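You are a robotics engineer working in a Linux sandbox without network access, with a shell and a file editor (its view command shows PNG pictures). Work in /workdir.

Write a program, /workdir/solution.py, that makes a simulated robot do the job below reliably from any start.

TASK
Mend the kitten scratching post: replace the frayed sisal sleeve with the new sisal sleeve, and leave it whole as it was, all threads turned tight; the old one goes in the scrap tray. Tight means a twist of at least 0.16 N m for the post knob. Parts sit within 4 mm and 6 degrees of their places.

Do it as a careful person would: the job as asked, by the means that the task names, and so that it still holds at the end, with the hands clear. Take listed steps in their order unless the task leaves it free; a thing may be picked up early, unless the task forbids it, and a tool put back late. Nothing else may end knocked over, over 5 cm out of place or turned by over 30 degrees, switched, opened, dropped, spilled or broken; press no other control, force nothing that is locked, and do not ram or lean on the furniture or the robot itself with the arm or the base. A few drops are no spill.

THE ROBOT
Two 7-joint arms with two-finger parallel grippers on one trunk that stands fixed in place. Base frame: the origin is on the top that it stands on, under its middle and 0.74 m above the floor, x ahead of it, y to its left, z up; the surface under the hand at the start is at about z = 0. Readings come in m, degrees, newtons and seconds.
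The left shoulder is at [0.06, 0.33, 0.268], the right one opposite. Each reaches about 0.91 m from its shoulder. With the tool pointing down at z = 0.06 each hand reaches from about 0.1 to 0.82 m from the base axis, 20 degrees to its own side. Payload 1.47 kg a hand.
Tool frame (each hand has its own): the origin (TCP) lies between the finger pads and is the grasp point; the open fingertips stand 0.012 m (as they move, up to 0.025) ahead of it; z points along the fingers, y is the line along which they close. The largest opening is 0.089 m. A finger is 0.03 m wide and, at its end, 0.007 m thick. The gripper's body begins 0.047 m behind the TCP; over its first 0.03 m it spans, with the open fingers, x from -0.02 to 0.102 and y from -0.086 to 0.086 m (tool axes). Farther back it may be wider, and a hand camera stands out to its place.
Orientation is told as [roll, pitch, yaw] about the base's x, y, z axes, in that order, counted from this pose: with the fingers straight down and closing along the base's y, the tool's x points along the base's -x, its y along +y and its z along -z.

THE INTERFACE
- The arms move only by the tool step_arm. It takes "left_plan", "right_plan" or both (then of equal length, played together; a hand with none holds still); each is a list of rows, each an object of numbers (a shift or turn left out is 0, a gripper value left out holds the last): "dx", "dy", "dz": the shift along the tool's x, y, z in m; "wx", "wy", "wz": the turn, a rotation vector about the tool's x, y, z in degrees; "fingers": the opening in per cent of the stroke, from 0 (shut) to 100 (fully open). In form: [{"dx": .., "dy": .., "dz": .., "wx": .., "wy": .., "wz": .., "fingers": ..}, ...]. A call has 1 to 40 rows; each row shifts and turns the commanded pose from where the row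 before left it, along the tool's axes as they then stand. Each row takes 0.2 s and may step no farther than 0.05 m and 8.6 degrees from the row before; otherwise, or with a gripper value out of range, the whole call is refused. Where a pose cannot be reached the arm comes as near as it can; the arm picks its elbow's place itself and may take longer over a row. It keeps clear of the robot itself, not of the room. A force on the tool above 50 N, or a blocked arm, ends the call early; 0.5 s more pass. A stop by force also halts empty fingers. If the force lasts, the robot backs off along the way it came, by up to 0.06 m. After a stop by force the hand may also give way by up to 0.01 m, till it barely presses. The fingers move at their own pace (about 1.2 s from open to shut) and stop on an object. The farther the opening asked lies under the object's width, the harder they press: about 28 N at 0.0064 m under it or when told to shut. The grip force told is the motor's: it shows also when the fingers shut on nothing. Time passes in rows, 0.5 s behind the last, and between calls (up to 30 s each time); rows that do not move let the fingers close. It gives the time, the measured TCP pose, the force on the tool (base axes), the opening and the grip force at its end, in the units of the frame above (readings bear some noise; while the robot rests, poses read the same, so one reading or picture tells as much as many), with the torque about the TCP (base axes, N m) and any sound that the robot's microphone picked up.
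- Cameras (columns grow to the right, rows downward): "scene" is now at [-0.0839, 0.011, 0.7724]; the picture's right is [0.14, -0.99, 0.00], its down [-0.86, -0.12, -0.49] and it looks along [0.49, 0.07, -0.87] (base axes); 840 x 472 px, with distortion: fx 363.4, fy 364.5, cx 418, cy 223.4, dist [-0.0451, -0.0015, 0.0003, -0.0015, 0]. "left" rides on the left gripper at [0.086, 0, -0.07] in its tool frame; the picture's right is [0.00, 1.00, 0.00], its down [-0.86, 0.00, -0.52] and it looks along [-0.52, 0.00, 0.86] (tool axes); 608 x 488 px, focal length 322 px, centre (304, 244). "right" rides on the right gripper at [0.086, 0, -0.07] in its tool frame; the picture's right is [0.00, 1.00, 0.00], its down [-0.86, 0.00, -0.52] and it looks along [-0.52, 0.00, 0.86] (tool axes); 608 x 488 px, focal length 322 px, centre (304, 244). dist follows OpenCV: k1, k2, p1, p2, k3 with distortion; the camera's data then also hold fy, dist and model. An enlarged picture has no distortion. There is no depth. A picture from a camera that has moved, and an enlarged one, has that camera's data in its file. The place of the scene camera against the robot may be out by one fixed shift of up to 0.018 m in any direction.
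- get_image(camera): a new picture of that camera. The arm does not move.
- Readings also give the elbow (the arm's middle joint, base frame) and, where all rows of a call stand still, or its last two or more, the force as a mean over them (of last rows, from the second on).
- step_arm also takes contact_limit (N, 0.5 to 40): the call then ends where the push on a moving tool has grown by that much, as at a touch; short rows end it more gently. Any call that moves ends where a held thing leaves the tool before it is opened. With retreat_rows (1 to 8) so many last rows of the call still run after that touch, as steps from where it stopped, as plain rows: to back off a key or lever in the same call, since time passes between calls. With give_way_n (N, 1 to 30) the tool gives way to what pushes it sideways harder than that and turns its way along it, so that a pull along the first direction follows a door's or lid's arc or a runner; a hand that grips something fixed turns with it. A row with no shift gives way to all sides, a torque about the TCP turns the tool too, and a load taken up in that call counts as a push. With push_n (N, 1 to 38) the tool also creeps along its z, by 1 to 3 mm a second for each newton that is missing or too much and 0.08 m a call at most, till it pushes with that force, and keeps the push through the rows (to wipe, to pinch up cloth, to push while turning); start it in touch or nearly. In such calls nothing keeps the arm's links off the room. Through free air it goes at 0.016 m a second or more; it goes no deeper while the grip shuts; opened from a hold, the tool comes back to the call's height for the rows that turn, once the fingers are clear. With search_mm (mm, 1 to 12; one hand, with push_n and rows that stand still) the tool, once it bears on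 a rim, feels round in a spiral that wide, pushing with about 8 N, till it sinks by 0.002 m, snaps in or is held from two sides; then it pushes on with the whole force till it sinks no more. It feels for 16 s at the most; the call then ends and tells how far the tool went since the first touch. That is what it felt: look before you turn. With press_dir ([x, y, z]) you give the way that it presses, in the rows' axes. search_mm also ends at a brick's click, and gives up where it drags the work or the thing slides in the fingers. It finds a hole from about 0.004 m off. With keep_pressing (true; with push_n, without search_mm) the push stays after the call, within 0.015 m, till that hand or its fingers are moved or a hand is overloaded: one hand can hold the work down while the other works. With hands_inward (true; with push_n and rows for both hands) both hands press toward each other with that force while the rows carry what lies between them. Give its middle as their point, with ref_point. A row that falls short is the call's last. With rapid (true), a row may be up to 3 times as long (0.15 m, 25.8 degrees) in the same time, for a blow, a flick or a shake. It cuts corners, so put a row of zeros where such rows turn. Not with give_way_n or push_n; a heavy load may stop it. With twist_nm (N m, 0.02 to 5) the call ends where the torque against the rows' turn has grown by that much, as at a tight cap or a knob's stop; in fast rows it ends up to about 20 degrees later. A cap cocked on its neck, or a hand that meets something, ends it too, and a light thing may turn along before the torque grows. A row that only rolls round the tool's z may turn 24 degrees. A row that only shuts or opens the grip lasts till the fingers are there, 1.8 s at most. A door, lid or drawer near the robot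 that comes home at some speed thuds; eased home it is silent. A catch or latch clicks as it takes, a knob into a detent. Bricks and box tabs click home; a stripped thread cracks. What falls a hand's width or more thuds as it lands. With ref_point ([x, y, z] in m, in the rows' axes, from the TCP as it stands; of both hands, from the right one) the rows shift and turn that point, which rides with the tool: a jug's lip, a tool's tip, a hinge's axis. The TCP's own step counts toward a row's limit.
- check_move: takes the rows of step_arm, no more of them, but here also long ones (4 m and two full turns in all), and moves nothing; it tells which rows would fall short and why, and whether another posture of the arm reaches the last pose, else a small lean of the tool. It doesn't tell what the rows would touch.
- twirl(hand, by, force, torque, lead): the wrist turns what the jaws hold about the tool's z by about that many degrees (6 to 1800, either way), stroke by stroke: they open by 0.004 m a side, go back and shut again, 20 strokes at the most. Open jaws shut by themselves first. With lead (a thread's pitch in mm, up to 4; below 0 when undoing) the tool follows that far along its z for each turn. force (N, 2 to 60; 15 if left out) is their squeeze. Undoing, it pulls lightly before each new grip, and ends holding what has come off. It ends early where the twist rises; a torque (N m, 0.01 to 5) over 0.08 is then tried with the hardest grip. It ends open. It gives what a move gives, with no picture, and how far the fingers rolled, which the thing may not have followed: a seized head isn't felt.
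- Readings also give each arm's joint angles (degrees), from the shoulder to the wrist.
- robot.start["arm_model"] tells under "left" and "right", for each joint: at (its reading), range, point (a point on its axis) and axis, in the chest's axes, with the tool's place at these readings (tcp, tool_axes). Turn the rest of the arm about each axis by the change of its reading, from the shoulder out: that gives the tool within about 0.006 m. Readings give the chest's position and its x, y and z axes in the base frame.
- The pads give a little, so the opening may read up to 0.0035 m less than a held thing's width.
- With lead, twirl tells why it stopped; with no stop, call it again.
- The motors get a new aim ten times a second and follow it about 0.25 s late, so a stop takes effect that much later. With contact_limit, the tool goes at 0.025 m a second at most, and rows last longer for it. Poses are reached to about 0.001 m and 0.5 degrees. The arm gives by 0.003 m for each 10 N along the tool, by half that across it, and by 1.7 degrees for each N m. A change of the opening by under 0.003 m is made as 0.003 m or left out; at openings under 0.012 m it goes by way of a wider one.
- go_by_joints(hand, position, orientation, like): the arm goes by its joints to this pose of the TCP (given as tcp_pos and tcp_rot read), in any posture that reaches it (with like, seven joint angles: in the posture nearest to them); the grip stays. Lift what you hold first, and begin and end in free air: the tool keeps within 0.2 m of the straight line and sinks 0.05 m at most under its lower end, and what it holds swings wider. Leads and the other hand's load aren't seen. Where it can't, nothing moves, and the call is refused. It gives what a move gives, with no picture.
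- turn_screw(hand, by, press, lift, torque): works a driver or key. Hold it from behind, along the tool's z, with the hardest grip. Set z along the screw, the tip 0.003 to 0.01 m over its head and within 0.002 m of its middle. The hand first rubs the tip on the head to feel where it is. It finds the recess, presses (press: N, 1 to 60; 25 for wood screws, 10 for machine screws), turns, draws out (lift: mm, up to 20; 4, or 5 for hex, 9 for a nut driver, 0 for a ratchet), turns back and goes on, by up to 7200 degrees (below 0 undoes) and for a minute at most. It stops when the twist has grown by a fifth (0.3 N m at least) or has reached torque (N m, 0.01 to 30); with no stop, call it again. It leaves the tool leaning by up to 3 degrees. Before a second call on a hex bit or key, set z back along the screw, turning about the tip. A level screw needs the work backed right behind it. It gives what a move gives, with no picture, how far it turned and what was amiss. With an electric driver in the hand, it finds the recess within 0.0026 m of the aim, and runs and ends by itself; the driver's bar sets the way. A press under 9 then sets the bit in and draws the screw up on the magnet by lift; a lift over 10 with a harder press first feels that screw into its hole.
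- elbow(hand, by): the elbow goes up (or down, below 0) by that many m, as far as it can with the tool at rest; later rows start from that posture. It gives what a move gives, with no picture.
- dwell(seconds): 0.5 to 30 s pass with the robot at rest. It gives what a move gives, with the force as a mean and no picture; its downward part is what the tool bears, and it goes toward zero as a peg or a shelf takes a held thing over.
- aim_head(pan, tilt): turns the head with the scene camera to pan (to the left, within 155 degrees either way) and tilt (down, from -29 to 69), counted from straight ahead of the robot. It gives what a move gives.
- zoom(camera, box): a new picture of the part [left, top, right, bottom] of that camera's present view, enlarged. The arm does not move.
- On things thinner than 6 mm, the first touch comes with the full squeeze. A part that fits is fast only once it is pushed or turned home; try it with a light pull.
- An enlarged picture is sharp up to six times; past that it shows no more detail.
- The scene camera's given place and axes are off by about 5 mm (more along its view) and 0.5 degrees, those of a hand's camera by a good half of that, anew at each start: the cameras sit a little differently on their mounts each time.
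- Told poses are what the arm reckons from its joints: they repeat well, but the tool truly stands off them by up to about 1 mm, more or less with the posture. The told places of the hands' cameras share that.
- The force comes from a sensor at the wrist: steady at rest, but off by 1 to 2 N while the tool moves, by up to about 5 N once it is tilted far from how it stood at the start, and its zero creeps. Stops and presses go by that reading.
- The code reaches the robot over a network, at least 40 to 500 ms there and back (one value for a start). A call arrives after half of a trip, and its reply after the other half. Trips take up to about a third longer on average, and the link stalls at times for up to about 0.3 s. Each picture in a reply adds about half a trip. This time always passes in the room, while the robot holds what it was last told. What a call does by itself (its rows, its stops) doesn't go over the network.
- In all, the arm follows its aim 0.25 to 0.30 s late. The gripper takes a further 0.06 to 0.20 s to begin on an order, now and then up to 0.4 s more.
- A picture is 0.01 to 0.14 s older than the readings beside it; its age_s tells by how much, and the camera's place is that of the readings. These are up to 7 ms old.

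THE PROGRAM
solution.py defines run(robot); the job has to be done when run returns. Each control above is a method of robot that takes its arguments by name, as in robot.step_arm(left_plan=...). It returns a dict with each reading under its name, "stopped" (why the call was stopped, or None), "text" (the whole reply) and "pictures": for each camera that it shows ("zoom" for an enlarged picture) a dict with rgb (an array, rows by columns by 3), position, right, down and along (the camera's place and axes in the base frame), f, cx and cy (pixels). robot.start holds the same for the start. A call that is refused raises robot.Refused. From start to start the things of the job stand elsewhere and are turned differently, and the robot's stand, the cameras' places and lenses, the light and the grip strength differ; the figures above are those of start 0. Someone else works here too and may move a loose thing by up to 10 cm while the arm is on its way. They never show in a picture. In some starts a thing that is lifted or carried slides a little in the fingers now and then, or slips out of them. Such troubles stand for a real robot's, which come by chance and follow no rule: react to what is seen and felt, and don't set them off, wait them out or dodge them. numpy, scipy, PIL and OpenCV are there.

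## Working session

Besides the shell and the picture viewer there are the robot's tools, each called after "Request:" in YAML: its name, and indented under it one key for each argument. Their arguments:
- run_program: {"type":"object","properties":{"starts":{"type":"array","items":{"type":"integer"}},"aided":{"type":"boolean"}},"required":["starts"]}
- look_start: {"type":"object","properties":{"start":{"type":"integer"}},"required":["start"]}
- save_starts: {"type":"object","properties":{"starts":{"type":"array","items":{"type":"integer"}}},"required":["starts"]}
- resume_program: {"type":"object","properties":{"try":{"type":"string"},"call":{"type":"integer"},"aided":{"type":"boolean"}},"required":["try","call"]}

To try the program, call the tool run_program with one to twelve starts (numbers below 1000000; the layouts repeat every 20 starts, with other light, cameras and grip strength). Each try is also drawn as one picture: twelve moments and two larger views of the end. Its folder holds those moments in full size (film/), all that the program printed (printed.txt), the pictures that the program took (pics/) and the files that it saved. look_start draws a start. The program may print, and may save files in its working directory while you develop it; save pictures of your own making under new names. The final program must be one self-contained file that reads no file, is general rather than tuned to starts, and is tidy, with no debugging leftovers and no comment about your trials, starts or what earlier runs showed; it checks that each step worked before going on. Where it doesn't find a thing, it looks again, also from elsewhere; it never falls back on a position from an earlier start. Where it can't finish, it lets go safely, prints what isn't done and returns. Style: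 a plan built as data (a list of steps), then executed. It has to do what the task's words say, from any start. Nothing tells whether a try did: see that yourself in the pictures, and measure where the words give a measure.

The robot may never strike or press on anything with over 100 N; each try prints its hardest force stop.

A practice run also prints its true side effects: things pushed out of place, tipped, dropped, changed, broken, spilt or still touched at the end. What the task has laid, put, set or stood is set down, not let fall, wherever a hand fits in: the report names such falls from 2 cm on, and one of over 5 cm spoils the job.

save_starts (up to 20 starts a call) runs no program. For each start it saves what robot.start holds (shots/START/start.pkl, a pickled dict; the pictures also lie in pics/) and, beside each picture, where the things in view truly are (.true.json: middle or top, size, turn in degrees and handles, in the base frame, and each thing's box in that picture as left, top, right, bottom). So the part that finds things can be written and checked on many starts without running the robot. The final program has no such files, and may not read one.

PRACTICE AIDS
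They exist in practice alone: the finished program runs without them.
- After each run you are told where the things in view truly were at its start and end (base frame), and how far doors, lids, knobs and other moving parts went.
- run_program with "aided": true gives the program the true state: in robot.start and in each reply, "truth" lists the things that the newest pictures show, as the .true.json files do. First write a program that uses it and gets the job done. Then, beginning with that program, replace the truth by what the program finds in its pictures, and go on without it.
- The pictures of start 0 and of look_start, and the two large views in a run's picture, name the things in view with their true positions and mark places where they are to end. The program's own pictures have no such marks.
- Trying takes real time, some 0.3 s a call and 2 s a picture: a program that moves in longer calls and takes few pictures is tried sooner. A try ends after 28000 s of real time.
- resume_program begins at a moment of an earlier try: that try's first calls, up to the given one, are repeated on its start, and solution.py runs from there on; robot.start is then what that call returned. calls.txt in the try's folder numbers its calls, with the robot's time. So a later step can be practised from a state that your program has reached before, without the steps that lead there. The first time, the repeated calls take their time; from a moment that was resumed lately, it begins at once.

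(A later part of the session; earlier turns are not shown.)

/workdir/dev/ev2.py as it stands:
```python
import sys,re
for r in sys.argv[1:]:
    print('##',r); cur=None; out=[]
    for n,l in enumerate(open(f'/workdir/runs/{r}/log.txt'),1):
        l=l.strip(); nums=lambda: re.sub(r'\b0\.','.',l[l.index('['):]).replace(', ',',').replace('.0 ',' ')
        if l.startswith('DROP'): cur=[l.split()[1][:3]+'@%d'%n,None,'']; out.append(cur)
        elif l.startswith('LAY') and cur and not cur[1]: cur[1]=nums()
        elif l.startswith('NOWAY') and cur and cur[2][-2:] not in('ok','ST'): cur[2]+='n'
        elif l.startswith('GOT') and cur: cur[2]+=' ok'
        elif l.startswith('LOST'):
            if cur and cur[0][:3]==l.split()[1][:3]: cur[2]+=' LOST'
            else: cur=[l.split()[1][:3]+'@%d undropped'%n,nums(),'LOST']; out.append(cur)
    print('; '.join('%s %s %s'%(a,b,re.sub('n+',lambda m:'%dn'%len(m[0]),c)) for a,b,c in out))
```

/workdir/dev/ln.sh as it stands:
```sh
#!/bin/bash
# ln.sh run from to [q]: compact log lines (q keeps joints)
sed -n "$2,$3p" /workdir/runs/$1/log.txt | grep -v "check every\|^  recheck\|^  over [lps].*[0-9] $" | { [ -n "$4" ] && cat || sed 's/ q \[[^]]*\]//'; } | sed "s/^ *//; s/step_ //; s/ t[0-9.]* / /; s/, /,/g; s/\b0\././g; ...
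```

Request:
run_program:
  starts: [0,3,4,7,9,12,14,19]
  aided: true

```text
start 0: the program ran to its end; ended at 3051 s after 1288 calls; force stops 2, the hardest at 55 N; side effects: none; picture: runs/021_start0/film.png
truly, at the start (base frame, m): new sisal sleeve middle [0.214, 0.248, 0.085], turned -9.0 degrees; oak ring middle [0.29, 0.07, 0.19], turned -90.0 degrees; grooming brush ring middle [0.29, 0.07, 0.213], turned -90.0 degrees; toy arm middle [0.29, 0.07, 0.248], turned -90.0 degrees; post knob middle [0.29, 0.07, 0.257], turned -90.0 degrees; frayed sisal sleeve middle [0.29, 0.07, 0.107], turned -90.0 degrees; scrap tray inside top [0.29, -0.128, 0.014], turned -90.0 degrees; kitten post foot middle [0.29, 0.07, 0.133], turned -90.0 degrees
truly, at the end (base frame, m): new sisal sleeve middle [0.29, 0.07, 0.107], turned -161.0 degrees; oak ring middle [0.359, -0.256, 0.019], turned 151.0 degrees; grooming brush ring middle [0.43, 0.332, 0.026], turned 150.0 degrees; toy arm middle [0.386, -0.234, 0.02], turned -8.0 degrees; post knob middle [0.646, -0.329, 0.018], turned 60.0 degrees; frayed sisal sleeve middle [0.287, -0.131, 0.04], turned -91.0 degrees; scrap tray inside top [0.288, -0.129, 0.014], turned -91.0 degrees
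s are from after the stop); the commanded pose is now the measured one
recover oak ring: the oak ring did not come to rest at the right height
recover oak ring: the oak ring did not come to rest at the right height
LOST oak ring [0.359, -0.256, 0.019] 151.0 26 real 4719 s

start 3: the program ran to its end; ended at 3362 s after 1368 calls; force stops 0; side effects: none; picture: runs/021_start3/film.png
truly, at the start (base frame, m): new sisal sleeve middle [0.219, 0.322, 0.085], turned 96.0 degrees; oak ring middle [0.24, 0.17, 0.19], turned -90.0 degrees; grooming brush ring middle [0.24, 0.17, 0.213], turned -90.0 degrees; toy arm middle [0.24, 0.17, 0.248], turned -90.0 degrees; post knob middle [0.24, 0.17, 0.257], turned -90.0 degrees; frayed sisal sleeve middle [0.24, 0.17, 0.107], turned -90.0 degrees; scrap tray inside top [0.24, -0.028, 0.014], turned -90.0 degrees; scratching post leaflet middle [0.508, 0.151, 0.133], turned -81.0 degrees; kitten post foot middle [0.24, 0.17, 0.133], turned -90.0 degrees; scrap tray middle [0.24, -0.028, 0.026], turned -90.0 degrees; mending board middle [0.24, 0.17, 0.005], turned -90.0 degrees
truly, at the end (base frame, m): 
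rm has no clear way
drop new sleeve: the right arm has no clear way
LOST new sleeve [0.383, 0.048, 0.075] -137.0 0
recover brush ring: the part has left the fingers
recover oak ring: the part has left the fingers
recover oak ring: the part has left the fingers real 5422 s

start 4: the program ran to its end; ended at 3640 s after 1499 calls; force stops 0; side effects: none; picture: runs/021_start4/film.png
truly, at the start (base frame, m): new sisal sleeve middle [0.217, 0.283, 0.085], turned -155.0 degrees; oak ring middle [0.29, 0.07, 0.19], turned -90.0 degrees; grooming brush ring middle [0.29, 0.07, 0.213], turned -90.0 degrees; toy arm middle [0.29, 0.07, 0.248], turned -90.0 degrees; post knob middle [0.29, 0.07, 0.257], turned -90.0 degrees; frayed sisal sleeve middle [0.29, 0.07, 0.107], turned -90.0 degrees; scrap tray inside top [0.29, -0.128, 0.014], turned -90.0 degrees
truly, at the end (base frame, m): new sisal sleeve middle [0.289, 0.071, 0.107], turned -128.0 degrees; oak ring middle [0.336, -0.048, 0.037], turned 53.0 degrees; grooming brush ring middle [0.432, -0.076, 0.015], turned 119.0 degrees; toy arm middle [0.565, 0.33, 0.02], turned 0.0 degrees; post knob middle [0.447, -0.15, 0.014], turned 16.0 degrees; frayed sisal sleeve middle [0.292, -0.123, 0.04], turned -100.0 degrees; scrap tray inside top [0.29, -0.129, 0.014], turned -91.0 degrees; scratching post leaflet middle [0.586, -0.031, 0.133], turned -85.0 degrees; scrap tray middle [0.29, -0.129, 0.026], turned -91.0 degrees; kitten post foot middle [0.29, 0.07, 0.133], turned -90.0 degrees; mending board middle [0.29, 0.07, 0.005], turned -90.0 degrees
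 its pose
recover post knob: the post knob does not come to sit well in the fingers
recover post knob: the post knob does not come to sit well in the fingers
recover post knob: the fingers do not hold the post knob
LOST post knob [0.447, -0.15, 0.014] 16.0 180 real 5498 s

start 7: the program ran to its end; ended at 3413 s after 1479 calls; force stops 0; side effects: none; picture: runs/021_start7/film.png
truly, at the start (base frame, m): new sisal sleeve middle [0.21, 0.293, 0.085], turned 123.0 degrees; oak ring middle [0.29, 0.12, 0.19], turned -90.0 degrees; grooming brush ring middle [0.29, 0.12, 0.213], turned -90.0 degrees; toy arm middle [0.29, 0.12, 0.248], turned -90.0 degrees; post knob middle [0.29, 0.12, 0.257], turned -90.0 degrees; frayed sisal sleeve middle [0.29, 0.12, 0.107], turned -90.0 degrees; scrap tray inside top [0.29, -0.078, 0.014], turned -90.0 degrees; scrap tray middle [0.29, -0.078, 0.026], turned -90.0 degrees; scratching post leaflet middle [0.575, 0.168, 0.133], turned -99.0 degrees; kitten post foot middle [0.29, 0.12, 0.133], turned -90.0 degrees
truly, at the end (base frame, m): 
of its pose
drop oak ring: the left arm fell short of its pose
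let go safely: the left arm fell short of its pose
drop oak ring: the left arm fell short of its pose
let go safely: the left arm fell short of its pose
LOST oak ring [0.433, 0.158, 0.008] -115.0 0 real 5426 s

start 9: the program ran to its end; ended at 3087 s after 1322 calls; force stops 0; side effects: claw knob on the floor; picture: runs/021_start9/film.png
truly, at the start (base frame, m): new sisal sleeve middle [0.634, -0.017, 0.085], turned -119.0 degrees; oak ring middle [0.47, 0.01, 0.19], turned 180.0 degrees; grooming brush ring middle [0.47, 0.01, 0.213], turned -180.0 degrees; toy arm middle [0.47, 0.01, 0.248], turned -180.0 degrees; post knob middle [0.47, 0.01, 0.257], turned -180.0 degrees; frayed sisal sleeve middle [0.47, 0.01, 0.107], turned -180.0 degrees; scrap tray inside top [0.272, 0.01, 0.014], turned 180.0 degrees; scratching post leaflet middle [0.39, -0.331, 0.133], turned -179.0 degrees
truly, at the end (base frame, m): new sisal sleeve middle [0.47, 0.011, 0.107], turned -127.0 degrees; oak ring middle [0.403, 0.156, 0.008], turned 86.0 degrees; grooming brush ring middle [0.402, -0.144, 0.015], turned -11.0 degrees; toy arm middle [0.473, 0.232, 0.02], turned -29.0 degrees; post knob middle [-0.122, 1.169, -0.722], turned 172.0 degrees; frayed sisal sleeve middle [0.272, 0.01, 0.04], turned -180.0 degrees; scrap tray inside top [0.272, 0.01, 0.014], turned 180.0 degrees; kitten post foot middle [0.47, 0.01, 0.133], turned -180.0 degrees; mending board middle [0.47, 0.01, 0.005], turned -180.0 degrees; scrap tray middle [0.272, 0.01, 0.026], turned 180.0 degrees
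2.0 90
drop frayed sleeve: the part has left the fingers
recover new sleeve: the right arm fell short of its pose
let go safely: the right arm fell short of its pose
recover toy arm: the part has left the fingers
recover oak ring: the part has left the fingers real 4615 s

start 12: the program ran to its end; ended at 3059 s after 1180 calls; force stops 0; side effects: claw foot was pushed out of place; picture: runs/021_start12/film.png
truly, at the start (base frame, m): new sisal sleeve middle [0.228, 0.211, 0.085], turned -40.0 degrees; oak ring middle [0.29, 0.07, 0.19], turned -90.0 degrees; grooming brush ring middle [0.29, 0.07, 0.213], turned -90.0 degrees; toy arm middle [0.29, 0.07, 0.248], turned -90.0 degrees; post knob middle [0.29, 0.07, 0.257], turned -90.0 degrees; frayed sisal sleeve middle [0.29, 0.07, 0.107], turned -90.0 degrees; scrap tray inside top [0.29, -0.128, 0.014], turned -90.0 degrees
truly, at the end (base frame, m): 
 rest at the right height
recover oak ring: the oak ring did not come to rest at the right height
recover oak ring: the oak ring did not come to rest at the right height
recover oak ring: the part has left the fingers
LOST oak ring [0.453, 0.0, 0.008] -111.0 0 real 5076 s

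start 14: the program ran to its end; ended at 3520 s after 1452 calls; force stops 0; side effects: none; picture: runs/021_start14/film.png
truly, at the start (base frame, m): new sisal sleeve middle [0.313, 0.162, 0.085], turned -72.0 degrees; oak ring middle [0.29, 0.02, 0.19], turned -90.0 degrees; grooming brush ring middle [0.29, 0.02, 0.213], turned -90.0 degrees; toy arm middle [0.29, 0.02, 0.248], turned -90.0 degrees; post knob middle [0.29, 0.02, 0.257], turned -90.0 degrees; frayed sisal sleeve middle [0.29, 0.02, 0.107], turned -90.0 degrees; scrap tray inside top [0.29, -0.178, 0.014], turned -90.0 degrees; scratching post leaflet middle [0.562, 0.132, 0.133], turned -103.0 degrees; kitten post foot middle [0.29, 0.02, 0.133], turned -90.0 degrees
truly, at the end (base frame, m): new sisal sleeve middle [0.291, 0.02, 0.107], turned 35.0 degrees; oak ring middle [0.44, 0.238, 0.008], turned -111.0 degrees; grooming brush ring middle [0.492, -0.3, 0.015], turned -66.0 degrees; toy arm middle [0.346, -0.054, 0.028], turned -148.0 degrees; post knob middle [0.408, 0.068, 0.018], turned -7.0 degrees; frayed sisal sleeve middle [0.293, -0.186, 0.04], turned -81.0 degrees; scrap tray inside top [0.29, -0.178, 0.014], turned -90.0 degrees; scratching post leaflet middle [0.562, 0.132, 0.133], turned -103.0 degrees; kitten post foot middle [0.29, 0.02, 0.133], turned -90.0 degrees; mending board middle [0.29, 0.02, 0.005], turned -90.0 degrees
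ve
recover new sleeve: the new sleeve did not come to rest at the right height
recover toy arm: neither arm has a clear way
recover toy arm: neither arm has a clear way
recover toy arm: neither arm has a clear way
LOST toy arm [0.345, -0.054, 0.028] -148.0 177 real 5434 s

start 19: the program ran to its end; ended at 3626 s after 1279 calls; force stops 0; side effects: none; picture: runs/021_start19/film.png
truly, at the start (base frame, m): new sisal sleeve middle [0.334, 0.324, 0.085], turned -17.0 degrees; oak ring middle [0.29, 0.07, 0.19], turned -90.0 degrees; grooming brush ring middle [0.29, 0.07, 0.213], turned -90.0 degrees; toy arm middle [0.29, 0.07, 0.248], turned -90.0 degrees; post knob middle [0.29, 0.07, 0.257], turned -90.0 degrees; frayed sisal sleeve middle [0.29, 0.07, 0.107], turned -90.0 degrees; scrap tray inside top [0.29, -0.128, 0.014], turned -90.0 degrees; kitten post foot middle [0.29, 0.07, 0.133], turned -90.0 degrees; scratching post leaflet middle [0.569, 0.111, 0.133], turned -108.0 degrees
truly, at the end (base frame, m): new sisal sleeve middle [0.493, 0.279, 0.026], turned 159.0 degrees; oak ring middle [0.424, 0.106, 0.008], turned -9.0 degrees; grooming brush ring middle [0.407, -0.299, 0.026], turned 93.0 degrees; toy arm middle [0.309, 0.026, 0.052], turned -154.0 degrees; post knob middle [0.558, -0.301, 0.014], turned 158.0 degrees; frayed sisal sleeve middle [0.291, -0.119, 0.04], turned 89.0 degrees; scrap tray inside top [0.29, -0.129, 0.014], turned -90.0 degrees; scratching post leaflet middle [0.57, 0.111, 0.133], turned -108.0 degrees; kitten post foot middle [0.287, 0.071, 0.133], turned -91.0 degrees; mending board middle [0.29, 0.07, 0.005], turned -90.0 degrees; scrap tray middle [0.29, -0.129, 0.026], turned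 -90.0 degrees
d the new sleeve
LOST new sleeve [0.493, 0.279, 0.026] 159.0 90
recover brush ring: the left arm has no clear way
recover brush ring: the left arm has no clear way
recover brush ring: the left arm has no clear way
LOST brush ring [0.407, -0.299, 0.026] 93.0 90 real 5634 s
```

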